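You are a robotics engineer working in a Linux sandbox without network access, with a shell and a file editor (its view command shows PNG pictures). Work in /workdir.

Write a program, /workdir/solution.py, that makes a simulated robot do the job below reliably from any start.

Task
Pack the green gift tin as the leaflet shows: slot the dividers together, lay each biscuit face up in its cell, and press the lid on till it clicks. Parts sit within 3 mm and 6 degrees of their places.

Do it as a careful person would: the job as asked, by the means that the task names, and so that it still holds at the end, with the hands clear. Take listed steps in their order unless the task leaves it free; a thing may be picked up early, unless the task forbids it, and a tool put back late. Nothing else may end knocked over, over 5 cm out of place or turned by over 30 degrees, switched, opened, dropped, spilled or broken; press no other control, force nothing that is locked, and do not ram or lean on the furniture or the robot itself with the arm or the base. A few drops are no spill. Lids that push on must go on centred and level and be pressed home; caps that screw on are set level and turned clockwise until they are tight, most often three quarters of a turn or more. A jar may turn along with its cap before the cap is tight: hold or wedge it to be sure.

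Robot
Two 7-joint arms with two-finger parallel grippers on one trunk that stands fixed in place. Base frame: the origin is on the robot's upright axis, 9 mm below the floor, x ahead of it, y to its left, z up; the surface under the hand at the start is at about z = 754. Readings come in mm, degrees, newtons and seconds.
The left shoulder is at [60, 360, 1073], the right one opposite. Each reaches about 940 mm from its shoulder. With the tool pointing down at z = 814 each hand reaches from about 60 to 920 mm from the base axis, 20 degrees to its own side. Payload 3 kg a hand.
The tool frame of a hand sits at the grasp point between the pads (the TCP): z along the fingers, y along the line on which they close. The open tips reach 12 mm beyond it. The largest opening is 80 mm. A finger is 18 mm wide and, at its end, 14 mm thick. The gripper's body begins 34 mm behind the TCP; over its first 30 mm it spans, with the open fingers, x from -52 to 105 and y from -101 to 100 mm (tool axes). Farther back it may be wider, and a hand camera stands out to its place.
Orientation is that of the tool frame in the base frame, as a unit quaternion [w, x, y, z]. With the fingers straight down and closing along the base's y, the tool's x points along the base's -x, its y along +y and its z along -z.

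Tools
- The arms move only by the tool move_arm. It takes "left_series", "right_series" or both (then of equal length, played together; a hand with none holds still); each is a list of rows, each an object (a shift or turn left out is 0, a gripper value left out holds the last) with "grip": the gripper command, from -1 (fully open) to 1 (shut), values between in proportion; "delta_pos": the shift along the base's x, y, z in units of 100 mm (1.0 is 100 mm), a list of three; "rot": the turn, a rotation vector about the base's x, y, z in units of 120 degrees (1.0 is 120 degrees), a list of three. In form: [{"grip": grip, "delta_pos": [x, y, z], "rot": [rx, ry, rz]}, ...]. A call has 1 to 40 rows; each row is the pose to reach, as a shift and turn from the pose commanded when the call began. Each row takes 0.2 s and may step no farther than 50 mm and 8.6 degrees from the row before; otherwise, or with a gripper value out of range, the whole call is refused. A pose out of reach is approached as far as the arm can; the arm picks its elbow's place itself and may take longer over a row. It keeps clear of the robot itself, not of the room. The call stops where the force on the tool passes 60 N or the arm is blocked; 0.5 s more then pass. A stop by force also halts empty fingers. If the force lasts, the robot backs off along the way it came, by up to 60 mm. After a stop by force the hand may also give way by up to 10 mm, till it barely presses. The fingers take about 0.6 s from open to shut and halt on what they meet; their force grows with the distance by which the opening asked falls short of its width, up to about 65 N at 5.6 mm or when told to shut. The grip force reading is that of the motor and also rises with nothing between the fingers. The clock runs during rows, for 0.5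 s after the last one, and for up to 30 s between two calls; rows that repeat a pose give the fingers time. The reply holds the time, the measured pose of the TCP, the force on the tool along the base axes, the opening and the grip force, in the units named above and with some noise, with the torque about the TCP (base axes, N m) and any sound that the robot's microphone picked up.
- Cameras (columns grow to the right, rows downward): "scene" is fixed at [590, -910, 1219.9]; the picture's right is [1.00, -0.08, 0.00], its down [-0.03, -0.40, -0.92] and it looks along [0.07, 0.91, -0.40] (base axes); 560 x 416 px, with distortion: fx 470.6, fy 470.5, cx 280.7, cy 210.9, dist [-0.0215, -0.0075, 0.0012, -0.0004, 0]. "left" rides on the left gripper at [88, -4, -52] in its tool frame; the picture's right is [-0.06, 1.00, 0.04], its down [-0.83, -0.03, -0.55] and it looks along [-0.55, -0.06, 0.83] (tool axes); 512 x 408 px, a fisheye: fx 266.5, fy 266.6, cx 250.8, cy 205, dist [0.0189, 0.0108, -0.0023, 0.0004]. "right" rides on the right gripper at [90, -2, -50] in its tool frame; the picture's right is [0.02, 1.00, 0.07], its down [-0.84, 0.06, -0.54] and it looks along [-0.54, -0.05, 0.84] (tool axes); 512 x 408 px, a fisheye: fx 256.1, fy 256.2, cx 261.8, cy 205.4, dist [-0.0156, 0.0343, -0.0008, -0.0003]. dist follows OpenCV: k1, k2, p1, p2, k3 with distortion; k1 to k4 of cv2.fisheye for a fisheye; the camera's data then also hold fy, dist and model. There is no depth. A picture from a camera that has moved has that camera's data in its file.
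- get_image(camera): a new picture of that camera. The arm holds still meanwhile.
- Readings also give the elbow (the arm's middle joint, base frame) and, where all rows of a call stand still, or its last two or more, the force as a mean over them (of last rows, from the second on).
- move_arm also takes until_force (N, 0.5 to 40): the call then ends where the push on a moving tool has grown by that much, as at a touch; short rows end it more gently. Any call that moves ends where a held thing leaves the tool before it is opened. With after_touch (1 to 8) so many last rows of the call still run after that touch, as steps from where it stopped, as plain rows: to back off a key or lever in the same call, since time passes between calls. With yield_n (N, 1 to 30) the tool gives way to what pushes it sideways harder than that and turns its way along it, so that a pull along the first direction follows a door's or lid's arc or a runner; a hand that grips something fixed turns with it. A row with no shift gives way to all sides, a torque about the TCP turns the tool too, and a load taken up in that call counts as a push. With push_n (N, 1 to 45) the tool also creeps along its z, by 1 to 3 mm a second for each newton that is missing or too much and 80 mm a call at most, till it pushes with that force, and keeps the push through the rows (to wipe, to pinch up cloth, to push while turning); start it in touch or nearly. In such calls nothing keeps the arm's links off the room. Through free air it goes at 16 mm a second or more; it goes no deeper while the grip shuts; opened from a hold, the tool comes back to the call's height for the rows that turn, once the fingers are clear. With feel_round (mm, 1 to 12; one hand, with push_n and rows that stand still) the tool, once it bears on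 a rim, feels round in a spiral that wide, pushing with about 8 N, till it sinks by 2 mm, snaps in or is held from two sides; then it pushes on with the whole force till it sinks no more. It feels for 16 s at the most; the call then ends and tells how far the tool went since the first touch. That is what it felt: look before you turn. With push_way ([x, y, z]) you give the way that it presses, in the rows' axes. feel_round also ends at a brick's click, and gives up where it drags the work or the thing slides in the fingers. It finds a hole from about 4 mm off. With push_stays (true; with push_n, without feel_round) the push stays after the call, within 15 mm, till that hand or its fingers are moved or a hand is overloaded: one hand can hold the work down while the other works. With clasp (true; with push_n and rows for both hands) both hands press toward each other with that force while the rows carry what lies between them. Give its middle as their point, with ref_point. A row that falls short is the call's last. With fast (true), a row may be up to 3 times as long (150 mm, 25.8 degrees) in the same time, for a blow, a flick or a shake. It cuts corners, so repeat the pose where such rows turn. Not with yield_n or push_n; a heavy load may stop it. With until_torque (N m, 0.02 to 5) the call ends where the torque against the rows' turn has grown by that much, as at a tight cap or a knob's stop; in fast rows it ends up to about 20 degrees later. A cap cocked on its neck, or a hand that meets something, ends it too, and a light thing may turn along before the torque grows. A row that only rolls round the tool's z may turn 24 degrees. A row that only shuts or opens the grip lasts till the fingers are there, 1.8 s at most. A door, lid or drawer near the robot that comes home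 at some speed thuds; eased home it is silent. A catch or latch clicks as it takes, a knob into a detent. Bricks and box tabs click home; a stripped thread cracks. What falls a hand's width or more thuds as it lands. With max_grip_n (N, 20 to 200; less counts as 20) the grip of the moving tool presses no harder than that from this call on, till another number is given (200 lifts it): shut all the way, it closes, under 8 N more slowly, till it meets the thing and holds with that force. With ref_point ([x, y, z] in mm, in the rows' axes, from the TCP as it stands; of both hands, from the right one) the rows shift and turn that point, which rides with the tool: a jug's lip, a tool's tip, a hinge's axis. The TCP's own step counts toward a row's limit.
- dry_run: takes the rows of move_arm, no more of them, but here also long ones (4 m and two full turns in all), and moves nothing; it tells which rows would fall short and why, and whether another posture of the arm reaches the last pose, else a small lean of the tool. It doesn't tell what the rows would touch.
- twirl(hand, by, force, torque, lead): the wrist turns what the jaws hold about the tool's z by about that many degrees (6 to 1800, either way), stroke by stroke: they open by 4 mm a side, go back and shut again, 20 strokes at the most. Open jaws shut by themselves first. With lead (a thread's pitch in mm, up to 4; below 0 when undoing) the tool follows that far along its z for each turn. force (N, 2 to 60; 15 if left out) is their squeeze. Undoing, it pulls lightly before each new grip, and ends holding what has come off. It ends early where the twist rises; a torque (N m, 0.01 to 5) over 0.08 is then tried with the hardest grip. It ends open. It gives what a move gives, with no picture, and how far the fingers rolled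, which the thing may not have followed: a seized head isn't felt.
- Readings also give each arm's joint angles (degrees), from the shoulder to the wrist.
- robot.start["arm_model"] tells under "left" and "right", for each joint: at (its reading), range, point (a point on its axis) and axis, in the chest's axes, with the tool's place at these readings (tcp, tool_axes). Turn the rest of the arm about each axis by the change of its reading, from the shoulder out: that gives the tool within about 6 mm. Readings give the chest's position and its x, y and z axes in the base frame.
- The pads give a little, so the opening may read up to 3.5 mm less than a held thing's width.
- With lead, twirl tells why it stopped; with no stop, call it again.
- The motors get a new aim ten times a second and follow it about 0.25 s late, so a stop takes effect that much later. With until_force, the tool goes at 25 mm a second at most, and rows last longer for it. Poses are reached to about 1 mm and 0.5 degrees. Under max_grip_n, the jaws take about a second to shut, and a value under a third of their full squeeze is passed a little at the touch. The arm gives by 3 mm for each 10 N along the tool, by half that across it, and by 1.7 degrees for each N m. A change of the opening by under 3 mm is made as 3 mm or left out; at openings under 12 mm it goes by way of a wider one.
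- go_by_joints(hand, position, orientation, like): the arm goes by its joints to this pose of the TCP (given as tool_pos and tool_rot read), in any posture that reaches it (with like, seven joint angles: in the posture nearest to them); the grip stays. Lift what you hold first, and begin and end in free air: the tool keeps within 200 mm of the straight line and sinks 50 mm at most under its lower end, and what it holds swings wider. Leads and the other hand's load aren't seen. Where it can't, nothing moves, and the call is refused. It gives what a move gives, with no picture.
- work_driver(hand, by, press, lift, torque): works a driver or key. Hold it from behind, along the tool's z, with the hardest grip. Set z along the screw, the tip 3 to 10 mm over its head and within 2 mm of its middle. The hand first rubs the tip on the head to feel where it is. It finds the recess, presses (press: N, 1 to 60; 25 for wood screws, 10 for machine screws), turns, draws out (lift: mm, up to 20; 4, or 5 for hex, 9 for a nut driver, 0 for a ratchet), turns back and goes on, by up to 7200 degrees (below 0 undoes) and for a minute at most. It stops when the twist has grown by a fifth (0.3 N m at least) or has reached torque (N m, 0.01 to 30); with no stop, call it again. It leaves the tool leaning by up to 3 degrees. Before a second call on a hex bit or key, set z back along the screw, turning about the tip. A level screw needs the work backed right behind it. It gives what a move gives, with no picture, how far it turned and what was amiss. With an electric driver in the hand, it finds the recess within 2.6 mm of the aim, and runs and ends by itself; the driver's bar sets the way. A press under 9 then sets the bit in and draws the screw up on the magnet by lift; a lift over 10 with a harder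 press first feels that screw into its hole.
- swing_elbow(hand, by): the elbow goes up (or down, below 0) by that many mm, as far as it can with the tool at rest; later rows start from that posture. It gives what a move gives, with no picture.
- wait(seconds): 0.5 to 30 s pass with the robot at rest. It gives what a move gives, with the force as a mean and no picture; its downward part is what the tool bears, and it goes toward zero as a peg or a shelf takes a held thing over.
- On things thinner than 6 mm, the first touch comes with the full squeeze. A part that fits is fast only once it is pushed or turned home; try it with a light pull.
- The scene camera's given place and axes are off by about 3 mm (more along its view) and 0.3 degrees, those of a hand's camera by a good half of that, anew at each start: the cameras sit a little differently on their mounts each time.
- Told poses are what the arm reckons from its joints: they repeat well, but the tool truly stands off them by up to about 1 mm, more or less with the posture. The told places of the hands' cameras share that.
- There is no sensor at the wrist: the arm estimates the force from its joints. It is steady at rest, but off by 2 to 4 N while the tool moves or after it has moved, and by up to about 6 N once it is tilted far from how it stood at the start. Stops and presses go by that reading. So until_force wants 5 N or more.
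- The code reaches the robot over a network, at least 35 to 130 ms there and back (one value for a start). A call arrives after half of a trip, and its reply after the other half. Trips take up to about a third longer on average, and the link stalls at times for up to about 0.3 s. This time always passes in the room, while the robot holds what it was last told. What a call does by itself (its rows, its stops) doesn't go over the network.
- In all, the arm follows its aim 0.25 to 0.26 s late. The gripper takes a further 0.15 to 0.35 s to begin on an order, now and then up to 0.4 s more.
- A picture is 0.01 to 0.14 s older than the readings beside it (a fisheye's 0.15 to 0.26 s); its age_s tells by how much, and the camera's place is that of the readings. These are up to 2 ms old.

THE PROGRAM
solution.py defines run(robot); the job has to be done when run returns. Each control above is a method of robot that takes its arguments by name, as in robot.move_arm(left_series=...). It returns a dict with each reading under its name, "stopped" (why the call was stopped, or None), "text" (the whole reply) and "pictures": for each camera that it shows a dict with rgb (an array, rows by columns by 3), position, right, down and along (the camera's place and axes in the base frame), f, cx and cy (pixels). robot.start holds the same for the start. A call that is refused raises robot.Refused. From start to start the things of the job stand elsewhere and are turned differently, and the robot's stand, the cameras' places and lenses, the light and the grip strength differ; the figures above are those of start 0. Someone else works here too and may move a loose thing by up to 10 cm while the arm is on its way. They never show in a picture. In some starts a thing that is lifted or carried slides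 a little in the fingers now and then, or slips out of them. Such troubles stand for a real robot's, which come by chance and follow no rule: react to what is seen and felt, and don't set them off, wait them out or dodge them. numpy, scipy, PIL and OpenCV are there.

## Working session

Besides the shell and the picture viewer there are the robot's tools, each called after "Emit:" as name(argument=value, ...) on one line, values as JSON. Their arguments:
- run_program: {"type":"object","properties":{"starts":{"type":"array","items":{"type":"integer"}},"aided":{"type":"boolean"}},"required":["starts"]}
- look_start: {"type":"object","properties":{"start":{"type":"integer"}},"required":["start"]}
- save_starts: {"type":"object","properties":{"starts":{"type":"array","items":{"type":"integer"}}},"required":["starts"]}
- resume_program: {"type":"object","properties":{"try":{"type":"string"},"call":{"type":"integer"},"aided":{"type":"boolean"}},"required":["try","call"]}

Start 0 reads:
time_s: 0.0
left_tool_pos: [628.5, 181.8, 1101.2]
left_tool_rot: [0.0, -0.001, 1.0, 0.0]
left_wrist_force: [0.0, 0.0, 0.0]
left_torque: [0.0, 0.0, 0.0]
left_grip_width: 80.0
left_grasp_force: 0.0
left_joint angles: [11.8, 7.2, 5.9, 105.0, -0.8, 67.9, 18.0]
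left_elbow: [175.9, 327.0, 1376.0]
right_tool_pos: [580.2, -330.3, 1056.7]
right_tool_rot: [0.0, -0.001, 1.0, 0.0]
right_wrist_force: [0.0, 0.0, 0.0]
right_torque: [0.0, 0.0, 0.0]
right_grip_width: 80.0
right_grasp_force: 0.2
right_joint angles: [1.9, -3.6, 1.3, 125.1, 0.1, 58.6, 3.1]
right_elbow: [121.8, -356.1, 1393.9]
chest position: [0.0, -0.1, 1073.0]
chest axes: [[1.0, 0.0005, 0.0], [-0.0005, 1.0, 0.0], [0.0, 0.0, 1.0]]
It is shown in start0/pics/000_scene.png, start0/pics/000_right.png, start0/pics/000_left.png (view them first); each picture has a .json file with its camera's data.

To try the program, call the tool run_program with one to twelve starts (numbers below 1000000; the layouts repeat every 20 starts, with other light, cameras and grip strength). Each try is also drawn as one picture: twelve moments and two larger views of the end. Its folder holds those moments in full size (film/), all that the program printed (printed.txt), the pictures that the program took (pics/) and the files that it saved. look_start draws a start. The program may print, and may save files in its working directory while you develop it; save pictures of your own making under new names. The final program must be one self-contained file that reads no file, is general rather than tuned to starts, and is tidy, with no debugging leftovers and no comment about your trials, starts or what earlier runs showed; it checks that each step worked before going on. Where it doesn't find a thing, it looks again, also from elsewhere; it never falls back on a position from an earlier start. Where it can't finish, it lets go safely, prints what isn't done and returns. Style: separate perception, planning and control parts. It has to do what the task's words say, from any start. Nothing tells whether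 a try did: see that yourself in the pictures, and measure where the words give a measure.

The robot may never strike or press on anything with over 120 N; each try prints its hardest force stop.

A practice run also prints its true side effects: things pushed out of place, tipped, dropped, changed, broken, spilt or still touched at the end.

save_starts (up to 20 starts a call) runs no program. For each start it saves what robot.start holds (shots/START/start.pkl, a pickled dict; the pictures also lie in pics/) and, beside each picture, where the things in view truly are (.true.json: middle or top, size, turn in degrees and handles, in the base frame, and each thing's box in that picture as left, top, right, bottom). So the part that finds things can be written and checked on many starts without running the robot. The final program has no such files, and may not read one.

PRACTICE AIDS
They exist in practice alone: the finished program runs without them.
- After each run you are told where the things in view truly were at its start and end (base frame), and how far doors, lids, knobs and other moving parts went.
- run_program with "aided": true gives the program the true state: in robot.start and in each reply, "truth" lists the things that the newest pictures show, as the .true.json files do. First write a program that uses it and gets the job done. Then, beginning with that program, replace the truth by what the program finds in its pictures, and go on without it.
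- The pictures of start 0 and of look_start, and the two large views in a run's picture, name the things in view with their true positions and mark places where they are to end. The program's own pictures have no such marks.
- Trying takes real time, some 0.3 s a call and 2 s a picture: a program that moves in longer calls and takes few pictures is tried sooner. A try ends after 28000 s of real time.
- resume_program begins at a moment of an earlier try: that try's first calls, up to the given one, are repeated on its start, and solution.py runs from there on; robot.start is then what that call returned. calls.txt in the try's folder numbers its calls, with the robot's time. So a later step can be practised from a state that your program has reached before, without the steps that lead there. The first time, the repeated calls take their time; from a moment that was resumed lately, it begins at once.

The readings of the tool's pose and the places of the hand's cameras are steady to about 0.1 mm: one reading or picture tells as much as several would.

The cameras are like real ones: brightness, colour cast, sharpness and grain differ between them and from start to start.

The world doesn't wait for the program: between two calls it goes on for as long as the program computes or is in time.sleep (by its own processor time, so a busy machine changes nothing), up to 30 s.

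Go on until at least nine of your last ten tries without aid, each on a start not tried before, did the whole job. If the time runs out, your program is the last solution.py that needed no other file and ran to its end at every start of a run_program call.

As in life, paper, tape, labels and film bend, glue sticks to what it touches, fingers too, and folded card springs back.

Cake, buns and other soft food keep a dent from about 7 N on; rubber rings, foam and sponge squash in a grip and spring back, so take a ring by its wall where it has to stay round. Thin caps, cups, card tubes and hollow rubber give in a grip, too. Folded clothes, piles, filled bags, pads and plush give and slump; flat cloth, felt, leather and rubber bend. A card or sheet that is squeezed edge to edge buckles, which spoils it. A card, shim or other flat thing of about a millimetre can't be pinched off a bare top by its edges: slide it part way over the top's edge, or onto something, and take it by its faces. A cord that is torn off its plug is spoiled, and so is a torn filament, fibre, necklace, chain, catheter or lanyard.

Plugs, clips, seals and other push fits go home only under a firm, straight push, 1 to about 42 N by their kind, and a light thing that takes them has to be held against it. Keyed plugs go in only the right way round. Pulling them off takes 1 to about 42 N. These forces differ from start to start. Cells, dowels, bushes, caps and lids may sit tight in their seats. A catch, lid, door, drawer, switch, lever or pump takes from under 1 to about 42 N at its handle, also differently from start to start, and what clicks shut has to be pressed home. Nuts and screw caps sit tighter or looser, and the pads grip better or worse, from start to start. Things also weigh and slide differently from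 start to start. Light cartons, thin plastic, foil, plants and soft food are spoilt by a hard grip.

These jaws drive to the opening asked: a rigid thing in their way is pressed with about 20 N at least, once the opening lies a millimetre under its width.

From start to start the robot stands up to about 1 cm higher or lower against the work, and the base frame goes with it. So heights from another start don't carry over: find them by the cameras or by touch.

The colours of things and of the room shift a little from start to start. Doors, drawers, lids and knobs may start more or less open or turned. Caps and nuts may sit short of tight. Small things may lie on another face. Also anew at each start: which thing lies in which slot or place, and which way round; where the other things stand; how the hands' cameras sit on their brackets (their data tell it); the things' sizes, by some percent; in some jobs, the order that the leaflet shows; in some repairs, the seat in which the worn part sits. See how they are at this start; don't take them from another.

```bash
cd /workdir && ls -laR . | head -50 && cat start0/pics/*.json; nproc; free -g; python3 -c "import cv2, scipy, numpy; print(cv2.__version__, scipy.__version__, numpy.__version__)"
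```

```text
.:
total 16
drwxr-xr-x  4 agent agent 4096 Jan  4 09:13 .
drwxr-xr-x 22 root  root  4096 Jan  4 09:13 ..
drwxr-xr-x  2 agent agent 4096 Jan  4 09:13 pics
drwxr-xr-x  3 agent agent 4096 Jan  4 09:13 start0

./pics:
total 8
drwxr-xr-x 2 agent agent 4096 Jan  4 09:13 .
drwxr-xr-x 4 agent agent 4096 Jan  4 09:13 ..

./start0:
total 12
drwxr-xr-x 3 agent agent 4096 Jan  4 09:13 .
drwxr-xr-x 4 agent agent 4096 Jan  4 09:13 ..
drwxr-xr-x 2 agent agent 4096 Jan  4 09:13 pics

./start0/pics:
total 1012
drwxr-xr-x 2 agent agent   4096 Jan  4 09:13 .
drwxr-xr-x 3 agent agent   4096 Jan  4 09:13 ..
-rw-r--r-- 1 agent agent    272 Jan  1  1970 000_left.json
-rw-r--r-- 1 agent agent 316243 Jan  1  1970 000_left.png
-rw-r--r-- 1 agent agent    276 Jan  1  1970 000_right.json
-rw-r--r-- 1 agent agent 337819 Jan  1  1970 000_right.png
-rw-r--r-- 1 agent agent    277 Jan  1  1970 000_scene.json
-rw-r--r-- 1 agent agent 352823 Jan  1  1970 000_scene.png
{"position": [539.3, 177.9, 1152.4], "right": [0.0607, 0.9975, -0.0357], "down": [0.8328, -0.0308, 0.5527], "along": [0.5502, -0.0633, -0.8327], "f": 266.5, "cx": 250.8, "cy": 205.0, "fy": 266.6, "dist": [0.0189, 0.0108, -0.0023, 0.0004], "model": "fisheye", "age_s": 0.2}{"position": [490.2, -332.0, 1106.6], "right": [-0.0236, 0.9974, -0.0687], "down": [0.8394, 0.0571, 0.5404], "along": [0.5429, -0.045, -0.8386], "f": 256.1, "cx": 261.8, "cy": 205.4, "fy": 256.2, "dist": [-0.0156, 0.0343, -0.0008, -0.0003], "model": "fisheye", "age_s": 0.246}{"position": [590.0, -910.0, 1219.9], "right": [0.9969, -0.0792, 0.0], "down": [-0.0317, -0.3994, -0.9162], "along": [0.0726, 0.9134, -0.4006], "f": 470.6, "cx": 280.7, "cy": 210.9, "fy": 470.5, "dist": [-0.0215, -0.0075, 0.0012, -0.0004, 0], "model": "radial", "age_s": 0.077}2
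               total        used        free      shared  buff/cache   available
Mem:               3           0           3           0           0           3
Swap:              0           0           0
4.12.0 1.16.1 2.3.5
```

View /workdir/start0/pics/000_scene.png

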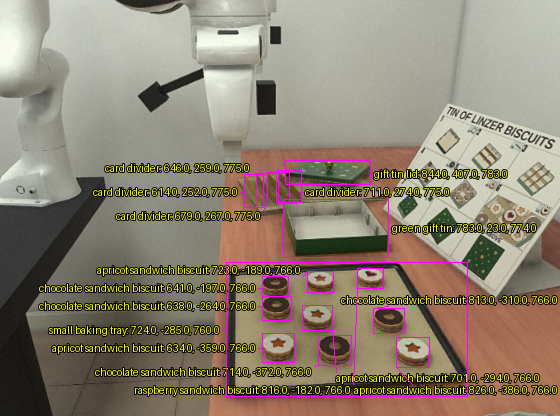

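View /workdir/start0/pics/000_right.png

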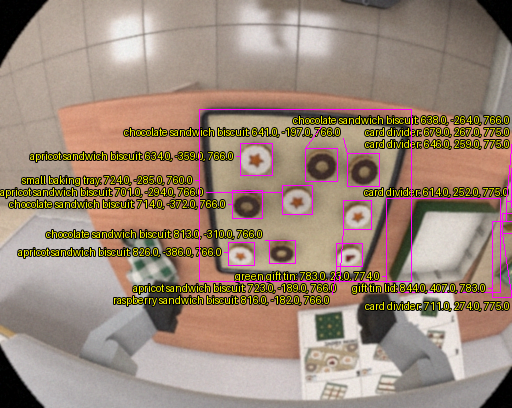

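View /workdir/start0/pics/000_left.png

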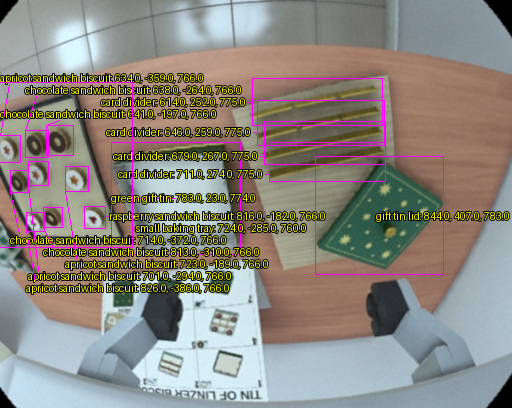

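Emit:
save_starts(starts=[0,1,2,3,4,5,6,7,8,9,10,11,12,13,14,15,16,17,18,19])

```text
shots/0: start.pkl, pics/000_scene.true.json, pics/000_right.true.json, pics/000_left.true.json
shots/1: start.pkl, pics/000_scene.true.json, pics/000_right.true.json, pics/000_left.true.json
shots/2: start.pkl, pics/000_scene.true.json, pics/000_right.true.json, pics/000_left.true.json
shots/3: start.pkl, pics/000_scene.true.json, pics/000_right.true.json, pics/000_left.true.json
shots/4: start.pkl, pics/000_scene.true.json, pics/000_right.true.json, pics/000_left.true.json
shots/5: start.pkl, pics/000_scene.true.json, pics/000_right.true.json, pics/000_left.true.json
shots/6: start.pkl, pics/000_scene.true.json, pics/000_right.true.json, pics/000_left.true.json
shots/7: start.pkl, pics/000_scene.true.json, pics/000_right.true.json, pics/000_left.true.json
shots/8: start.pkl, pics/000_scene.true.json, pics/000_right.true.json, pics/000_left.true.json
shots/9: start.pkl, pics/000_scene.true.json, pics/000_right.true.json, pics/000_left.true.json
shots/10: start.pkl, pics/000_scene.true.json, pics/000_right.true.json, pics/000_left.true.json
shots/11: start.pkl, pics/000_scene.true.json, pics/000_right.true.json, pics/000_left.true.json
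shots/12: start.pkl, pics/000_scene.true.json, pics/000_right.true.json, pics/000_left.true.json
shots/13: start.pkl, pics/000_scene.true.json, pics/000_right.true.json, pics/000_left.true.json
shots/14: start.pkl, pics/000_scene.true.json, pics/000_right.true.json, pics/000_left.true.json
shots/15: start.pkl, pics/000_scene.true.json, pics/000_right.true.json, pics/000_left.true.json
shots/16: start.pkl, pics/000_scene.true.json, pics/000_right.true.json, pics/000_left.true.json
shots/17: start.pkl, pics/000_scene.true.json, pics/000_right.true.json, pics/000_left.true.json
shots/18: start.pkl, pics/000_scene.true.json, pics/000_right.true.json, pics/000_left.true.json
shots/19: start.pkl, pics/000_scene.true.json, pics/000_right.true.json, pics/000_left.true.json
```

Emit:
look_start(start=1)

```text
time_s: 0.0
left_tool_pos: [684.3, 136.1, 1012.8]
left_tool_rot: [0.001, 0.0, 1.0, 0.0]
left_wrist_force: [0.0, 0.0, 0.0]
left_torque: [0.0, 0.0, 0.0]
left_grip_width: 80.2
left_grasp_force: 0.1
left_joint angles: [16.2, 22.9, 4.1, 96.0, -1.9, 61.2, 20.9]
left_elbow: [249.1, 299.0, 1331.9]
right_tool_pos: [530.0, -386.0, 1060.7]
right_tool_rot: [0.001, 0.0, 1.0, 0.0]
right_wrist_force: [0.0, 0.0, 0.0]
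right_torque: [0.0, 0.0, 0.0]
right_grip_width: 80.2
right_grasp_force: 0.1
right_joint angles: [-2.8, -12.5, -0.3, 134.2, -0.1, 58.2, -3.1]
right_elbow: [72.1, -360.8, 1398.8]
chest position: [0.1, -0.0, 1072.8]
chest axes: [[1.0, 0.0, 0.0], [0.0, 1.0, 0.0], [0.0, 0.0, 1.0]]
pictures: runs/002_start1/pics/000_scene.png, runs/002_start1/pics/000_right.png, runs/002_start1/pics/000_left.png
```

```bash
cd /workdir && ls -R shots/0 runs; cat shots/0/pics/000_scene.true.json; echo; cat shots/0/pics/000_left.true.json; python3 -c "
import pickle
s=pickle.load(open('shots/0/start.pkl','rb'))
for k,v in s.items():
    if k=='pictures':
        for c,p in v.items(): print(c,{a:(b if a!='rgb' else b.shape) for a,b in p.items()})
    else: print(k,v)
"
```

```text
runs:
002_start1

runs/002_start1:
pics

runs/002_start1/pics:
000_left.json
000_left.png
000_right.json
000_right.png
000_scene.json
000_scene.png

shots/0:
pics
start.pkl

shots/0/pics:
000_left.json
000_left.png
000_left.true.json
000_right.json
000_right.png
000_right.true.json
000_scene.json
000_scene.png
000_scene.true.json
{"time_s": 0.0, "things": [{"name": "green gift tin", "centre": [783.0, 23.0, 774.0], "size": [194.0, 194.0, 40.0], "yaw": -88.0, "tilt": 0, "foot_top_z": [754.0, 794.0], "box": [283, 199, 388, 257]}, {"name": "card divider", "centre": [614.0, 252.0, 775.0], "size": [186.0, 2.0, 32.0], "yaw": 103.0, "tilt": 0, "foot_top_z": [759.0, 791.0], "box": [244, 174, 263, 207]}, {"name": "card divider", "centre": [646.0, 259.0, 775.0], "size": [186.0, 2.0, 32.0], "yaw": 103.0, "tilt": 0, "foot_top_z": [759.0, 791.0], "box": [256, 173, 276, 205]}, {"name": "card divider", "centre": [679.0, 267.0, 775.0], "size": [186.0, 2.0, 32.0], "yaw": 103.0, "tilt": 180, "foot_top_z": [759.0, 791.0], "box": [267, 172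, 289, 203]}, {"name": "card divider", "centre": [711.0, 274.0, 775.0], "size": [186.0, 2.0, 32.0], "yaw": 103.0, "tilt": 180, "foot_top_z": [759.0, 791.0], "box": [278, 170, 301, 202]}, {"name": "chocolate sandwich biscuit", "centre": [641.0, -197.0, 766.0], "size": [46.0, 46.0, 16.0], "yaw": 61.0, "tilt": 0, "foot_top_z": [758.0, 774.0], "box": [262, 276, 288, 296]}, {"name": "chocolate sandwich biscuit", "centre": [638.0, -264.0, 766.0], "size": [46.0, 46.0, 16.0], "yaw": -69.0, "tilt": 0, "foot_top_z": [758.0, 774.0], "box": [262, 296, 291, 320]}, {"name": "chocolate sandwich biscuit", "centre": [714.0, -372.0, 766.0], "size": [46.0, 46.0, 16.0], "yaw": 116.0, "tilt": 0, "foot_top_z": [758.0, 774.0], "box": [318, 335, 351, 365]}, {"name": "chocolate sandwich biscuit", "centre": [813.0, -310.0, 766.0], "size": [46.0, 46.0, 16.0], "yaw": 54.0, "tilt": 0, "foot_top_z": [758.0, 774.0], "box": [373, 308, 404, 333]}, {"name": "apricot sandwich biscuit", "centre": [634.0, -359.0, 766.0], "size": [46.0, 46.0, 15.0], "yaw": 69.0, "tilt": 0, "foot_top_z": [758.0, 773.0], "box": [262, 333, 294, 362]}, {"name": "apricot sandwich biscuit", "centre": [723.0, -189.0, 766.0], "size": [46.0, 46.0, 15.0], "yaw": 69.0, "tilt": 0, "foot_top_z": [758.0, 773.0], "box": [307, 271, 333, 292]}, {"name": "apricot sandwich biscuit", "centre": [701.0, -294.0, 766.0], "size": [46.0, 46.0, 15.0], "yaw": -163.0, "tilt": 0, "foot_top_z": [758.0, 773.0], "box": [302, 305, 332, 330]}, {"name": "apricot sandwich biscuit", "centre": [826.0, -386.0, 766.0], "size": [46.0, 46.0, 15.0], "yaw": -161.0, "tilt": 0, "foot_top_z": [758.0, 773.0], "box": [396, 337, 429, 367]}, {"name": "raspberry sandwich biscuit", "centre": [816.0, -182.0, 766.0], "size": [46.0, 46.0, 15.0], "yaw": -39.0, "tilt": 0, "foot_top_z":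 [758.0, 773.0], "box": [357, 268, 383, 288]}, {"name": "gift tin lid", "centre": [844.0, 407.0, 783.0], "size": [201.0, 201.0, 36.0], "yaw": 151.0, "tilt": 5, "foot_top_z": [754.0, 812.0], "handles": [[844.0, 408.0, 794.0]], "box": [285, 160, 370, 184]}, {"name": "small baking tray", "centre": [724.0, -285.0, 760.0], "size": [310.0, 329.0, 11.0], "yaw": -90.0, "tilt": 0, "foot_top_z": [754.0, 766.0], "box": [226, 262, 467, 396]}]}
{"time_s": 0.0, "things": [{"name": "green gift tin", "centre": [783.0, 23.0, 774.0], "size": [194.0, 194.0, 40.0], "yaw": -88.0, "tilt": 0, "foot_top_z": [754.0, 794.0], "box": [111, 142, 240, 254]}, {"name": "card divider", "centre": [614.0, 252.0, 775.0], "size": [186.0, 2.0, 32.0], "yaw": 103.0, "tilt": 0, "foot_top_z": [759.0, 791.0], "box": [252, 78, 382, 125]}, {"name": "card divider", "centre": [646.0, 259.0, 775.0], "size": [186.0, 2.0, 32.0], "yaw": 103.0, "tilt": 0, "foot_top_z": [759.0, 791.0], "box": [257, 100, 384, 145]}, {"name": "card divider", "centre": [679.0, 267.0, 775.0], "size": [186.0, 2.0, 32.0], "yaw": 103.0, "tilt": 180, "foot_top_z": [759.0, 791.0], "box": [264, 121, 385, 164]}, {"name": "card divider", "centre": [711.0, 274.0, 775.0], "size": [186.0, 2.0, 32.0], "yaw": 103.0, "tilt": 180, "foot_top_z": [759.0, 791.0], "box": [269, 142, 385, 181]}, {"name": "chocolate sandwich biscuit", "centre": [641.0, -197.0, 766.0], "size": [46.0, 46.0, 16.0], "yaw": 61.0, "tilt": 0, "foot_top_z": [758.0, 774.0], "box": [46, 125, 73, 155]}, {"name": "chocolate sandwich biscuit", "centre": [638.0, -264.0, 766.0], "size": [46.0, 46.0, 16.0], "yaw": -69.0, "tilt": 0, "foot_top_z": [758.0, 774.0], "box": [25, 130, 48, 157]}, {"name": "chocolate sandwich biscuit", "centre": [714.0, -372.0, 766.0], "size": [46.0, 46.0, 16.0], "yaw": 116.0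, "tilt": 0, "foot_top_z": [758.0, 774.0], "box": [10, 170, 28, 192]}, {"name": "chocolate sandwich biscuit", "centre": [813.0, -310.0, 766.0], "size": [46.0, 46.0, 16.0], "yaw": 54.0, "tilt": 0, "foot_top_z": [758.0, 774.0], "box": [43, 207, 62, 227]}, {"name": "apricot sandwich biscuit", "centre": [634.0, -359.0, 766.0], "size": [46.0, 46.0, 15.0], "yaw": 69.0, "tilt": 0, "foot_top_z": [758.0, 773.0], "box": [-2, 135, 20, 162]}, {"name": "apricot sandwich biscuit", "centre": [723.0, -189.0, 766.0], "size": [46.0, 46.0, 15.0], "yaw": 69.0, "tilt": 0, "foot_top_z": [758.0, 773.0], "box": [65, 166, 88, 191]}, {"name": "apricot sandwich biscuit", "centre": [701.0, -294.0, 766.0], "size": [46.0, 46.0, 15.0], "yaw": -163.0, "tilt": 0, "foot_top_z": [758.0, 773.0], "box": [28, 161, 48, 185]}, {"name": "apricot sandwich biscuit", "centre": [826.0, -386.0, 766.0], "size": [46.0, 46.0, 15.0], "yaw": -161.0, "tilt": 0, "foot_top_z": [758.0, 773.0], "box": [26, 212, 44, 231]}, {"name": "raspberry sandwich biscuit", "centre": [816.0, -182.0, 766.0], "size": [46.0, 46.0, 15.0], "yaw": -39.0, "tilt": 0, "foot_top_z": [758.0, 773.0], "box": [84, 206, 105, 228]}, {"name": "gift tin lid", "centre": [844.0, 407.0, 783.0], "size": [201.0, 201.0, 36.0], "yaw": 151.0, "tilt": 5, "foot_top_z": [754.0, 812.0], "handles": [[844.0, 408.0, 794.0]], "box": [315, 156, 443, 274]}, {"name": "small baking tray", "centre": [724.0, -285.0, 760.0], "size": [310.0, 329.0, 11.0], "yaw": -90.0, "tilt": 0, "foot_top_z": [754.0, 766.0], "box": [-24, 82, 132, 247]}]}stopped None
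text time_s: 0.0
left_tool_pos: [628.5, 181.8, 1101.2]
left_tool_rot: [0.0, -0.001, 1.0, 0.0]
left_wrist_force: [0.0, 0.0, 0.0]
left_torque: [0.0, 0.0, 0.0]
left_grip_width: 80.0
left_grasp_force: 0.0
left_joint angles: [11.8, 7.2, 5.9, 105.0, -0.8, 67.9, 18.0]
left_elbow: [175.9, 327.0, 1376.0]
right_tool_pos: [580.2, -330.3, 1056.7]
right_tool_rot: [0.0, -0.001, 1.0, 0.0]
right_wrist_force: [0.0, 0.0, 0.0]
right_torque: [0.0, 0.0, 0.0]
right_grip_width: 80.0
right_grasp_force: 0.2
right_joint angles: [1.9, -3.6, 1.3, 125.1, 0.1, 58.6, 3.1]
right_elbow: [121.8, -356.1, 1393.9]
chest position: [0.0, -0.1, 1073.0]
chest axes: [[1.0, 0.0005, 0.0], [-0.0005, 1.0, 0.0], [0.0, 0.0, 1.0]]
time_s 0.0
left_tool_pos [628.5, 181.8, 1101.2]
left_tool_rot [0.0, -0.001, 1.0, 0.0]
left_wrist_force [0.0, 0.0, 0.0]
left_torque [0.0, 0.0, 0.0]
left_grip_width 80.0
left_grasp_force 0.0
left_joint angles [11.8, 7.2, 5.9, 105.0, -0.8, 67.9, 18.0]
left_elbow [175.9, 327.0, 1376.0]
right_tool_pos [580.2, -330.3, 1056.7]
right_tool_rot [0.0, -0.001, 1.0, 0.0]
right_wrist_force [0.0, 0.0, 0.0]
right_torque [0.0, 0.0, 0.0]
right_grip_width 80.0
right_grasp_force 0.2
right_joint angles [1.9, -3.6, 1.3, 125.1, 0.1, 58.6, 3.1]
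right_elbow [121.8, -356.1, 1393.9]
chest position [0.0, -0.1, 1073.0]
chest axes [[1.0, 0.0005, 0.0], [-0.0005, 1.0, 0.0], [0.0, 0.0, 1.0]]
scene {'position': array([ 590. , -910. , 1219.9]), 'right': array([ 0.9969, -0.0792,  0.    ]), 'down': array([-0.0317, -0.3994, -0.9162]), 'along': array([ 0.0726,  0.9134, -0.4006]), 'f': 470.6, 'cx': 280.7, 'cy': 210.9, 'fy': 470.5, 'dist': array([-0.0215, -0.0075,  0.0012, -0.0004,  0.    ]), 'model': 'radial', 'age_s': 0.077, 'rgb': (416, 560, 3)}
right {'position': array([ 490.2, -332. , 1106.6]), 'right': array([-0.0236,  0.9974, -0.0687]), 'down': array([0.8394, 0.0571, 0.5404]), 'along': array([ 0.5429, -0.045 , -0.8386]), 'f': 256.1, 'cx': 261.8, 'cy': 205.4, 'fy': 256.2, 'dist': array([-0.0156,  0.0343, -0.0008, -0.0003]), 'model': 'fisheye', 'age_s': 0.246, 'rgb': (408, 512, 3)}
left {'position': array([ 539.3,  177.9, 1152.4]), 'right': array([ 0.0607,  0.9975, -0.0357]), 'down': array([ 0.8328, -0.0308,  0.5527]), 'along': array([ 0.5502, -0.0633, -0.8327]), 'f': 266.5, 'cx': 250.8, 'cy': 205.0, 'fy': 266.6, 'dist': array([ 0.0189,  0.0108, -0.0023,  0.0004]), 'model': 'fisheye', 'age_s': 0.2, 'rgb': (408, 512, 3)}
arm_model {'left': {'at': [11.8, 7.17, 5.93, 104.98, -0.78, 67.91, 18.02], 'range': [[-164.0, 164.0], [-99.0, 99.0], [-164.0, 164.0], [6.0, 174.0], [-164.0, 164.0], [-33.0, 179.0], [-209.0, 119.0]], 'point': [[60.0, 360.0, 0.0], [60.0, 360.0, 0.0], [98.6, 351.9, 313.5], [176.5, 327.0, 303.3], [544.8, 208.7, 235.2], [544.8, 208.7, 235.2], [628.5, 181.5, 128.2]], 'axis': [[0.0, 0.0, -1.0], [0.2044, 0.9789, 0.0], [-0.1221, 0.0255, -0.9922], [0.3036, 0.9527, -0.0129], [-0.8813, 0.2859, 0.3763], [0.3085, 0.9512, -0.0003], [0.0002, 0.0002, 1.0]], 'slides': [False, False, False, False, False, False, False], 'tcp':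 [628.5, 181.5, 28.2], 'tool_axes': [[-1.0, -0.0008, 0.0002], [-0.0008, 1.0, -0.0002], [-0.0002, -0.0002, -1.0]]}, 'right': {'at': [1.9, -3.64, 1.3, 125.08, 0.11, 58.57, 3.11], 'range': [[-164.0, 164.0], [-99.0, 99.0], [-164.0, 164.0], [6.0, 174.0], [-164.0, 164.0], [-33.0, 179.0], [-209.0, 119.0]], 'point': [[60.0, -360.0, 0.0], [60.0, -360.0, 0.0], [39.9, -360.7, 315.4], [122.1, -356.1, 320.6], [492.2, -335.6, 190.7], [492.2, -335.6, 190.7], [580.1, -330.7, 83.7]], 'axis': [[0.0, 0.0, 1.0], [-0.0331, 0.9995, 0.0], [-0.0635, -0.0021, 0.998], [-0.0558, 0.9984, -0.0014], [0.8519, 0.0468, -0.5216], [-0.0548, 0.9985, 0.0001], [-0.0001, 0.0001, -1.0]], 'slides': [False, False, False, False, False, False, False], 'tcp': [580.1, -330.7, -16.3], 'tool_axes': [[-1.0, -0.0006, 0.0001], [-0.0006, 1.0, 0.0001], [-0.0001, 0.0001, -1.0]]}}
```

View /workdir/runs/002_start1/pics/000_scene.png

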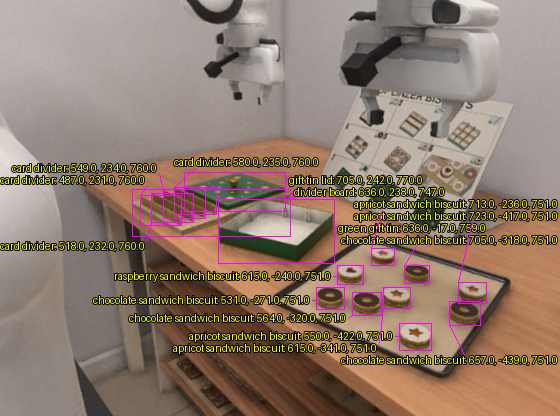

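```bash
cd /workdir && mkdir -p dev view && cat > dev/montage.py <<'E'
import pickle, numpy as np, json
from PIL import Image
for cam in ['scene','left','right']:
  for part in range(2):
    ims=[pickle.load(open(f'shots/{i}/start.pkl','rb'))['pictures'][cam]['rgb'] for i in range(part*10,part*10+10)]
    ims+= [ims[0]*0]*2
    Image.fromarray(np.vstack([np.hstack(ims[r*3:r*3+3]) for r in range(4)])).save(f'view/m_{cam}{part}.png')
for i in range(20):
    s=pickle.load(open(f'shots/{i}/start.pkl','rb'))
    seen={}
    for cam in ['scene','left','right']:
        for t in json.load(open(f'shots/{i}/pics/000_{cam}.true.json'))['things']:
            seen[(t['name'],tuple(t['centre']))]=t
    print('==',i,s['left_tool_pos'],s['right_tool_pos'],s['pictures']['scene']['position'])
    for k,t in seen.items():
        if 'biscuit' in k[0] and t['tilt']==0 and 'rasp' not in k[0]: continue
        print('  ',t['name'],t['centre'],t['size'],t['yaw'],t['tilt'],t['foot_top_z'],t.get('handles',''))
E
python3 dev/montage.py
```

```text
== 0 [628.5, 181.8, 1101.2] [580.2, -330.3, 1056.7] [ 590.  -910.  1219.9]
   green gift tin [783.0, 23.0, 774.0] [194.0, 194.0, 40.0] -88.0 0 [754.0, 794.0] 
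   card divider [614.0, 252.0, 775.0] [186.0, 2.0, 32.0] 103.0 0 [759.0, 791.0] 
   card divider [646.0, 259.0, 775.0] [186.0, 2.0, 32.0] 103.0 0 [759.0, 791.0] 
   card divider [679.0, 267.0, 775.0] [186.0, 2.0, 32.0] 103.0 180 [759.0, 791.0] 
   card divider [711.0, 274.0, 775.0] [186.0, 2.0, 32.0] 103.0 180 [759.0, 791.0] 
   raspberry sandwich biscuit [816.0, -182.0, 766.0] [46.0, 46.0, 15.0] -39.0 0 [758.0, 773.0] 
   gift tin lid [844.0, 407.0, 783.0] [201.0, 201.0, 36.0] 151.0 5 [754.0, 812.0] [[844.0, 408.0, 794.0]]
   small baking tray [724.0, -285.0, 760.0] [310.0, 329.0, 11.0] -90.0 0 [754.0, 766.0] 
== 1 [684.3, 136.1, 1012.8] [530.0, -386.0, 1060.7] [  37.6 -725.1 1176.1]
   green gift tin [636.0, -17.0, 759.0] [183.0, 183.0, 38.0] -159.0 0 [740.0, 778.0] 
   card divider [487.0, 231.0, 760.0] [176.0, 2.0, 30.0] 93.0 0 [745.0, 775.0] 
   card divider [518.0, 232.0, 760.0] [176.0, 2.0, 30.0] 93.0 0 [745.0, 775.0] 
   card divider [549.0, 234.0, 760.0] [176.0, 2.0, 30.0] 93.0 180 [745.0, 775.0] 
   card divider [580.0, 235.0, 760.0] [176.0, 2.0, 30.0] 93.0 180 [745.0, 775.0] 
   raspberry sandwich biscuit [615.0, -240.0, 751.0] [44.0, 44.0, 14.0] -102.0 0 [744.0, 758.0] 
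   gift tin lid [705.0, 242.0, 770.0] [190.0, 190.0, 34.0] 93.0 0 [753.0, 787.0] [[705.0, 242.0, 780.0]]
   divider board [636.0, 238.0, 747.0] [227.0, 326.0, 13.0] -87.0 0 [740.0, 753.0] 
== 2 [469.2, 263.8, 1055.6] [579.9, -292.7, 988.5] [-1208.9 -1938.5  1508.7]
   green gift tin [608.0, 167.0, 763.0] [194.0, 194.0, 40.0] -36.0 0 [743.0, 783.0] 
   card divider [482.0, 454.0, 764.0] [186.0, 3.0, 32.0] 89.0 0 [748.0, 780.0] 
   card divider [515.0, 453.0, 764.0] [186.0, 3.0, 32.0] 89.0 0 [748.0, 780.0] 
   card divider [548.0, 452.0, 764.0] [186.0, 3.0, 32.0] 89.0 180 [748.0, 780.0] 
   card divider [581.0, 452.0, 764.0] [186.0, 3.0, 32.0] 89.0 180 [748.0, 780.0] 
   raspberry sandwich biscuit [704.0, -148.0, 755.0] [46.0, 46.0, 15.0] -72.0 0 [747.0, 762.0] 
   gift tin lid [781.0, 521.0, 771.0] [201.0, 201.0, 36.0] -125.0 5 [743.0, 800.0] [[782.0, 521.0, 782.0]]
   small baking tray [607.0, -202.0, 749.0] [269.0, 335.0, 12.0] -96.0 0 [743.0, 755.0] 
== 3 [547.6, 110.0, 1009.2] [500.4, -412.8, 1032.2] [ -286.2 -1440.6  1399.2]
   green gift tin [664.0, -46.0, 772.0] [195.0, 195.0, 40.0] 29.0 0 [751.0, 792.0] 
   card divider [535.0, 230.0, 773.0] [187.0, 3.0, 32.0] 103.0 0 [757.0, 789.0] 
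   card divider [567.0, 237.0, 773.0] [187.0, 3.0, 32.0] 103.0 0 [757.0, 789.0] 
   card divider [600.0, 245.0, 773.0] [187.0, 3.0, 32.0] 103.0 180 [757.0, 789.0] 
   card divider [632.0, 252.0, 773.0] [187.0, 3.0, 32.0] 103.0 180 [757.0, 789.0] 
   raspberry sandwich biscuit [709.0, -282.0, 763.0] [47.0, 47.0, 15.0] -153.0 0 [756.0, 771.0] 
   gift tin lid [815.0, 361.0, 780.0] [203.0, 203.0, 36.0] -50.0 5 [751.0, 809.0] [[815.0, 361.0, 791.0]]
   small baking tray [615.0, -336.0, 758.0] [275.0, 291.0, 12.0] -98.0 0 [751.0, 764.0] 
== 4 [525.2, 235.9, 1086.4] [511.0, -172.4, 1009.4] [ 184.3 -593.8 1145.9]
   green gift tin [758.0, 178.0, 762.0] [204.0, 204.0, 42.0] 26.0 0 [741.0, 783.0] 
   card divider [568.0, 475.0, 763.0] [195.0, 3.0, 34.0] 94.0 0 [746.0, 780.0] 
   card divider [602.0, 478.0, 763.0] [195.0, 3.0, 34.0] 94.0 0 [746.0, 780.0] 
   card divider [637.0, 480.0, 763.0] [195.0, 3.0, 34.0] 94.0 180 [746.0, 780.0] 
   card divider [671.0, 483.0, 763.0] [195.0, 3.0, 34.0] 94.0 180 [746.0, 780.0] 
   raspberry sandwich biscuit [744.0, -64.0, 753.0] [49.0, 49.0, 16.0] 116.0 0 [745.0, 761.0] 
   gift tin lid [819.0, 586.0, 773.0] [211.0, 211.0, 38.0] -7.0 5 [741.0, 804.0] [[820.0, 587.0, 784.0]]
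   small baking tray [784.0, -125.0, 747.0] [293.0, 315.0, 12.0] -69.0 0 [741.0, 753.0] 
== 5 [528.5, 6.6, 1087.3] [501.6, -462.4, 1049.2] [  243.9 -1313.4  1197.8]
   green gift tin [780.0, -52.0, 762.0] [206.0, 206.0, 42.0] 83.0 0 [741.0, 783.0] 
   card divider [613.0, 234.0, 763.0] [197.0, 3.0, 34.0] -84.0 0 [746.0, 780.0] 
   card divider [648.0, 238.0, 763.0] [197.0, 3.0, 34.0] 96.0 0 [746.0, 780.0] 
   card divider [683.0, 242.0, 763.0] [197.0, 3.0, 34.0] 96.0 180 [746.0, 780.0] 
   card divider [717.0, 246.0, 763.0] [197.0, 3.0, 34.0] 96.0 180 [746.0, 780.0] 
   raspberry sandwich biscuit [749.0, -443.0, 752.0] [49.0, 49.0, 16.0] -101.0 0 [744.0, 760.0] 
   gift tin lid [904.0, 331.0, 772.0] [214.0, 214.0, 38.0] 154.0 5 [741.0, 803.0] [[904.0, 332.0, 784.0]]
   small baking tray [683.0, -432.0, 746.0] [302.0, 290.0, 11.0] -97.0 0 [741.0, 752.0] 
== 6 [608.9, 155.7, 1004.9] [457.3, -252.6, 984.6] [   83.3 -1179.9  1160.3]
   green gift tin [662.0, -14.0, 759.0] [194.0, 194.0, 40.0] 14.0 0 [739.0, 779.0] 
   card divider [476.0, 244.0, 760.0] [186.0, 3.0, 32.0] 93.0 0 [744.0, 776.0] 
   card divider [509.0, 245.0, 760.0] [186.0, 3.0, 32.0] 93.0 0 [744.0, 776.0] 
   card divider [542.0, 247.0, 760.0] [186.0, 3.0, 32.0] 93.0 180 [744.0, 776.0] 
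   card divider [575.0, 248.0, 760.0] [186.0, 3.0, 32.0] 93.0 180 [744.0, 776.0] 
   raspberry sandwich biscuit [546.0, -417.0, 751.0] [46.0, 46.0, 15.0] 86.0 0 [743.0, 759.0] 
   gift tin lid [707.0, 254.0, 771.0] [201.0, 201.0, 36.0] 93.0 0 [753.0, 789.0] [[707.0, 254.0, 782.0]]
   divider board [634.0, 251.0, 746.0] [240.0, 345.0, 14.0] -87.0 0 [739.0, 753.0] 
== 7 [590.2, 322.9, 1065.5] [632.2, -220.5, 1003.2] [ 287.  -738.2 1203.9]
   green gift tin [558.0, 169.0, 769.0] [187.0, 187.0, 39.0] 0.0 0 [750.0, 789.0] 
   card divider [404.0, 444.0, 770.0] [180.0, 2.0, 31.0] 106.0 0 [755.0, 786.0] 
   card divider [435.0, 452.0, 770.0] [180.0, 2.0, 31.0] 105.0 0 [755.0, 786.0] 
   card divider [466.0, 460.0, 770.0] [180.0, 2.0, 31.0] 105.0 180 [755.0, 786.0] 
   card divider [496.0, 469.0, 770.0] [180.0, 2.0, 31.0] 105.0 180 [755.0, 786.0] 
   raspberry sandwich biscuit [701.0, -215.0, 761.0] [45.0, 45.0, 15.0] 149.0 0 [754.0, 768.0] 
   gift tin lid [622.0, 486.0, 781.0] [194.0, 194.0, 35.0] 106.0 0 [764.0, 798.0] [[622.0, 486.0, 792.0]]
   small baking tray [617.0, -145.0, 756.0] [313.0, 328.0, 11.0] -82.0 0 [750.0, 761.0] 
== 8 [564.4, 133.2, 1059.0] [473.0, -351.6, 984.8] [   65.5 -1123.8  1296.6]
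   green gift tin [674.0, 1.0, 761.0] [187.0, 187.0, 39.0] -165.0 0 [742.0, 780.0] 
   card divider [463.0, 302.0, 762.0] [180.0, 2.0, 31.0] 100.0 0 [747.0, 778.0] 
   card divider [495.0, 307.0, 762.0] [180.0, 2.0, 31.0] 100.0 0 [747.0, 778.0] 
   card divider [526.0, 313.0, 762.0] [180.0, 2.0, 31.0] 100.0 180 [747.0, 778.0] 
   card divider [558.0, 318.0, 762.0] [180.0, 2.0, 31.0] 100.0 180 [747.0, 778.0] 
   raspberry sandwich biscuit [734.0, -382.0, 753.0] [45.0, 45.0, 15.0] -57.0 0 [746.0, 760.0] 
   gift tin lid [719.0, 442.0, 769.0] [194.0, 194.0, 35.0] -87.0 4 [742.0, 797.0] [[719.0, 442.0, 780.0]]
   small baking tray [637.0, -284.0, 748.0] [284.0, 327.0, 12.0] -82.0 0 [742.0, 754.0] 
== 9 [512.6, 181.0, 1004.8] [563.7, -309.5, 998.8] [  41.6 -628.2 1259.3]
   green gift tin [718.0, 81.0, 773.0] [180.0, 180.0, 37.0] 120.0 0 [754.0, 792.0] 
   card divider [452.0, 329.0, 774.0] [173.0, 2.0, 30.0] -80.0 0 [759.0, 789.0] 
   card divider [482.0, 334.0, 774.0] [173.0, 2.0, 30.0] 100.0 0 [759.0, 789.0] 
   card divider [513.0, 339.0, 774.0] [173.0, 2.0, 30.0] 100.0 180 [759.0, 789.0] 
   card divider [543.0, 344.0, 774.0] [173.0, 2.0, 30.0] 100.0 180 [759.0, 789.0] 
   raspberry sandwich biscuit [640.0, -316.0, 765.0] [43.0, 43.0, 14.0] -117.0 0 [758.0, 772.0] 
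   gift tin lid [660.0, 359.0, 784.0] [187.0, 187.0, 33.0] -172.0 0 [767.0, 801.0] [[660.0, 359.0, 794.0]]
   small baking tray [662.0, -240.0, 760.0] [288.0, 327.0, 11.0] -96.0 0 [754.0, 765.0] 
== 10 [593.3, 177.1, 994.5] [483.5, -311.3, 1083.5] [ 207.3 -797.4 1154.2]
   green gift tin [760.0, 107.0, 757.0] [195.0, 195.0, 40.0] 86.0 0 [737.0, 777.0] 
   card divider [518.0, 371.0, 758.0] [187.0, 3.0, 32.0] 87.0 0 [742.0, 774.0] 
   card divider [551.0, 369.0, 758.0] [187.0, 3.0, 32.0] 87.0 0 [742.0, 774.0] 
   card divider [584.0, 367.0, 758.0] [187.0, 3.0, 32.0] 87.0 180 [742.0, 774.0] 
   card divider [617.0, 365.0, 758.0] [187.0, 3.0, 32.0] 87.0 180 [742.0, 774.0] 
   raspberry sandwich biscuit [775.0, -165.0, 749.0] [46.0, 46.0, 15.0] 146.0 0 [741.0, 756.0] 
   gift tin lid [783.0, 424.0, 768.0] [202.0, 202.0, 36.0] -33.0 6 [738.0, 798.0] [[783.0, 424.0, 779.0]]
   divider board [677.0, 362.0, 744.0] [241.0, 347.0, 14.0] -93.0 0 [737.0, 751.0] 
== 11 [574.6, 247.8, 986.4] [580.5, -252.2, 992.4] [ -31.5 -991.1 1235.8]
   green gift tin [661.0, 92.0, 762.0] [191.0, 191.0, 39.0] -100.0 0 [742.0, 781.0] 
   card divider [521.0, 350.0, 763.0] [183.0, 2.0, 31.0] 97.0 0 [747.0, 778.0] 
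   card divider [553.0, 354.0, 763.0] [183.0, 2.0, 31.0] 97.0 0 [747.0, 778.0] 
   card divider [585.0, 359.0, 763.0] [183.0, 2.0, 31.0] 97.0 180 [747.0, 778.0] 
   card divider [618.0, 363.0, 763.0] [183.0, 2.0, 31.0] 97.0 180 [747.0, 778.0] 
   raspberry sandwich biscuit [588.0, -294.0, 754.0] [45.0, 45.0, 15.0] -87.0 0 [746.0, 761.0] 
   gift tin lid [825.0, 455.0, 770.0] [198.0, 198.0, 35.0] -174.0 4 [742.0, 798.0] [[826.0, 456.0, 781.0]]
   small baking tray [680.0, -264.0, 748.0] [276.0, 291.0, 12.0] -88.0 0 [742.0, 754.0] 
== 12 [435.6, 301.1, 993.7] [635.1, -179.8, 1071.6] [  77.  -567.8 1187.4]
   green gift tin [698.0, 232.0, 756.0] [184.0, 184.0, 38.0] -101.0 0 [737.0, 775.0] 
   card divider [441.0, 521.0, 757.0] [177.0, 2.0, 30.0] 88.0 0 [741.0, 772.0] 
   card divider [472.0, 519.0, 757.0] [177.0, 2.0, 30.0] 88.0 0 [741.0, 772.0] 
   card divider [504.0, 518.0, 757.0] [177.0, 2.0, 30.0] 88.0 180 [741.0, 772.0] 
   card divider [535.0, 517.0, 757.0] [177.0, 2.0, 30.0] 88.0 180 [741.0, 772.0] 
   raspberry sandwich biscuit [653.0, -61.0, 748.0] [44.0, 44.0, 14.0] 80.0 0 [741.0, 755.0] 
   gift tin lid [660.0, 513.0, 767.0] [191.0, 191.0, 34.0] 88.0 0 [750.0, 784.0] [[660.0, 513.0, 777.0]]
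   small baking tray [669.0, -128.0, 743.0] [297.0, 295.0, 12.0] -89.0 0 [737.0, 749.0] 
== 13 [479.4, 74.6, 1023.2] [411.1, -383.2, 1071.1] [ 424.5 -928.  1280.5]
   green gift tin [601.0, -67.0, 756.0] [199.0, 199.0, 41.0] 168.0 0 [736.0, 777.0] 
   card divider [492.0, 257.0, 757.0] [191.0, 3.0, 33.0] 93.0 0 [741.0, 774.0] 
   card divider [526.0, 259.0, 757.0] [191.0, 3.0, 33.0] 93.0 0 [741.0, 774.0] 
   card divider [560.0, 261.0, 757.0] [191.0, 3.0, 33.0] 93.0 180 [741.0, 774.0] 
   card divider [594.0, 262.0, 757.0] [191.0, 3.0, 33.0] 93.0 180 [741.0, 774.0] 
   raspberry sandwich biscuit [545.0, -441.0, 747.0] [47.0, 47.0, 15.0] 140.0 0 [740.0, 755.0] 
   gift tin lid [762.0, 342.0, 766.0] [206.0, 206.0, 37.0] 176.0 5 [736.0, 796.0] [[763.0, 343.0, 777.0]]
   small baking tray [592.0, -373.0, 742.0] [284.0, 316.0, 12.0] -112.0 0 [736.0, 748.0] 
== 14 [405.6, 61.8, 1049.8] [611.7, -330.3, 1055.2] [   6.4 -597.7 1319. ]
   green gift tin [722.0, 47.0, 766.0] [209.0, 209.0, 43.0] -93.0 0 [744.0, 787.0] 
   card divider [566.0, 403.0, 767.0] [200.0, 3.0, 34.0] 75.0 0 [750.0, 784.0] 
   card divider [600.0, 394.0, 767.0] [200.0, 3.0, 34.0] 75.0 0 [750.0, 784.0] 
   card divider [634.0, 385.0, 767.0] [200.0, 3.0, 34.0] 75.0 180 [750.0, 784.0] 
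   card divider [669.0, 375.0, 767.0] [200.0, 3.0, 34.0] 75.0 180 [750.0, 784.0] 
   raspberry sandwich biscuit [727.0, -289.0, 756.0] [50.0, 50.0, 16.0] -9.0 0 [748.0, 764.0] 
   gift tin lid [806.0, 339.0, 779.0] [216.0, 216.0, 39.0] 75.0 0 [759.0, 798.0] [[806.0, 339.0, 790.0]]
   small baking tray [629.0, -283.0, 750.0] [313.0, 316.0, 11.0] -98.0 0 [744.0, 756.0] 
== 15 [544.7, 40.2, 1087.3] [481.3, -342.3, 1072.8] [ 380.  -936.1 1106.3]
   green gift tin [641.0, -51.0, 772.0] [204.0, 204.0, 42.0] -92.0 0 [751.0, 793.0] 
   card divider [452.0, 229.0, 774.0] [195.0, 3.0, 34.0] 89.0 0 [757.0, 790.0] 
   card divider [487.0, 229.0, 774.0] [195.0, 3.0, 34.0] 89.0 0 [757.0, 790.0] 
   card divider [521.0, 228.0, 774.0] [195.0, 3.0, 34.0] 89.0 180 [757.0, 790.0] 
   card divider [556.0, 227.0, 774.0] [195.0, 3.0, 34.0] 89.0 180 [757.0, 790.0] 
   raspberry sandwich biscuit [686.0, -266.0, 763.0] [48.0, 48.0, 16.0] -60.0 0 [755.0, 771.0] 
   gift tin lid [721.0, 293.0, 784.0] [211.0, 211.0, 38.0] 148.0 6 [753.0, 815.0] [[721.0, 294.0, 796.0]]
   small baking tray [578.0, -339.0, 757.0] [281.0, 328.0, 12.0] -93.0 0 [751.0, 763.0] 
== 16 [557.5, 263.6, 1043.6] [528.5, -276.3, 1010.8] [   79.4 -1074.4  1198.6]
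   green gift tin [622.0, 94.0, 756.0] [182.0, 182.0, 37.0] 143.0 0 [738.0, 775.0] 
   card divider [535.0, 459.0, 757.0] [174.0, 2.0, 30.0] 74.0 0 [742.0, 772.0] 
   card divider [564.0, 450.0, 757.0] [174.0, 2.0, 30.0] 74.0 0 [742.0, 772.0] 
   card divider [594.0, 441.0, 757.0] [174.0, 2.0, 30.0] 74.0 180 [742.0, 772.0] 
   card divider [624.0, 433.0, 757.0] [174.0, 2.0, 30.0] 74.0 180 [742.0, 772.0] 
   raspberry sandwich biscuit [547.0, -139.0, 749.0] [43.0, 43.0, 14.0] -169.0 0 [742.0, 756.0] 
   gift tin lid [843.0, 398.0, 765.0] [189.0, 189.0, 34.0] 51.0 4 [737.0, 792.0] [[844.0, 398.0, 775.0]]
   small baking tray [631.0, -212.0, 744.0] [275.0, 329.0, 13.0] -87.0 0 [737.0, 750.0] 
== 17 [562.2, 254.9, 999.2] [615.7, -148.2, 1003.8] [  236.9 -1025.7  1250.2]
   green gift tin [714.0, 161.0, 772.0] [192.0, 192.0, 40.0] -89.0 0 [752.0, 792.0] 
   card divider [466.0, 421.0, 773.0] [184.0, 2.0, 32.0] 87.0 0 [757.0, 789.0] 
   card divider [498.0, 420.0, 773.0] [184.0, 2.0, 32.0] 87.0 0 [757.0, 789.0] 
   card divider [531.0, 418.0, 773.0] [184.0, 2.0, 32.0] 88.0 180 [757.0, 789.0] 
   card divider [563.0, 417.0, 773.0] [184.0, 2.0, 32.0] 87.0 180 [757.0, 789.0] 
   raspberry sandwich biscuit [528.0, -39.0, 764.0] [46.0, 46.0, 15.0] -14.0 0 [757.0, 772.0] 
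   gift tin lid [717.0, 480.0, 783.0] [199.0, 199.0, 36.0] 117.0 5 [752.0, 813.0] [[718.0, 480.0, 793.0]]
   small baking tray [630.0, -132.0, 759.0] [269.0, 304.0, 13.0] -88.0 0 [752.0, 765.0] 
== 18 [480.1, 70.9, 998.4] [391.6, -419.7, 1002.1] [ -330.1 -1384.9  1457.3]
   green gift tin [747.0, -183.0, 775.0] [206.0, 206.0, 42.0] -89.0 0 [754.0, 796.0] 
   card divider [583.0, 196.0, 776.0] [197.0, 3.0, 34.0] 75.0 0 [759.0, 793.0] 
   card divider [617.0, 186.0, 776.0] [197.0, 3.0, 34.0] 75.0 0 [759.0, 793.0] 
   card divider [651.0, 177.0, 776.0] [197.0, 3.0, 34.0] 75.0 180 [759.0, 793.0] 
   card divider [685.0, 168.0, 776.0] [197.0, 3.0, 34.0] 75.0 180 [759.0, 793.0] 
   raspberry sandwich biscuit [584.0, -532.0, 766.0] [49.0, 49.0, 16.0] 48.0 0 [758.0, 774.0] 
   gift tin lid [861.0, 212.0, 786.0] [213.0, 213.0, 38.0] 48.0 7 [754.0, 818.0] [[862.0, 213.0, 798.0]]
   divider board [745.0, 152.0, 761.0] [254.0, 366.0, 15.0] -105.0 0 [754.0, 769.0] 
== 19 [686.3, 45.7, 1027.1] [395.7, -332.4, 1058.2] [ 447.7 -992.8 1115.1]
   green gift tin [738.0, -37.0, 758.0] [186.0, 186.0, 38.0] 85.0 0 [739.0, 778.0] 
   card divider [517.0, 186.0, 759.0] [179.0, 2.0, 31.0] 96.0 0 [744.0, 775.0] 
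   card divider [549.0, 189.0, 759.0] [179.0, 2.0, 31.0] 96.0 0 [744.0, 775.0] 
   card divider [581.0, 192.0, 759.0] [179.0, 2.0, 31.0] 96.0 180 [744.0, 775.0] 
   card divider [612.0, 195.0, 759.0] [179.0, 2.0, 31.0] 96.0 180 [744.0, 775.0] 
   raspberry sandwich biscuit [762.0, -300.0, 750.0] [44.0, 44.0, 15.0] 41.0 0 [743.0, 757.0] 
   gift tin lid [756.0, 274.0, 769.0] [193.0, 193.0, 35.0] -48.0 6 [739.0, 798.0] [[757.0, 275.0, 779.0]]
   divider board [669.0, 200.0, 746.0] [231.0, 332.0, 13.0] -84.0 0 [739.0, 753.0] 
```

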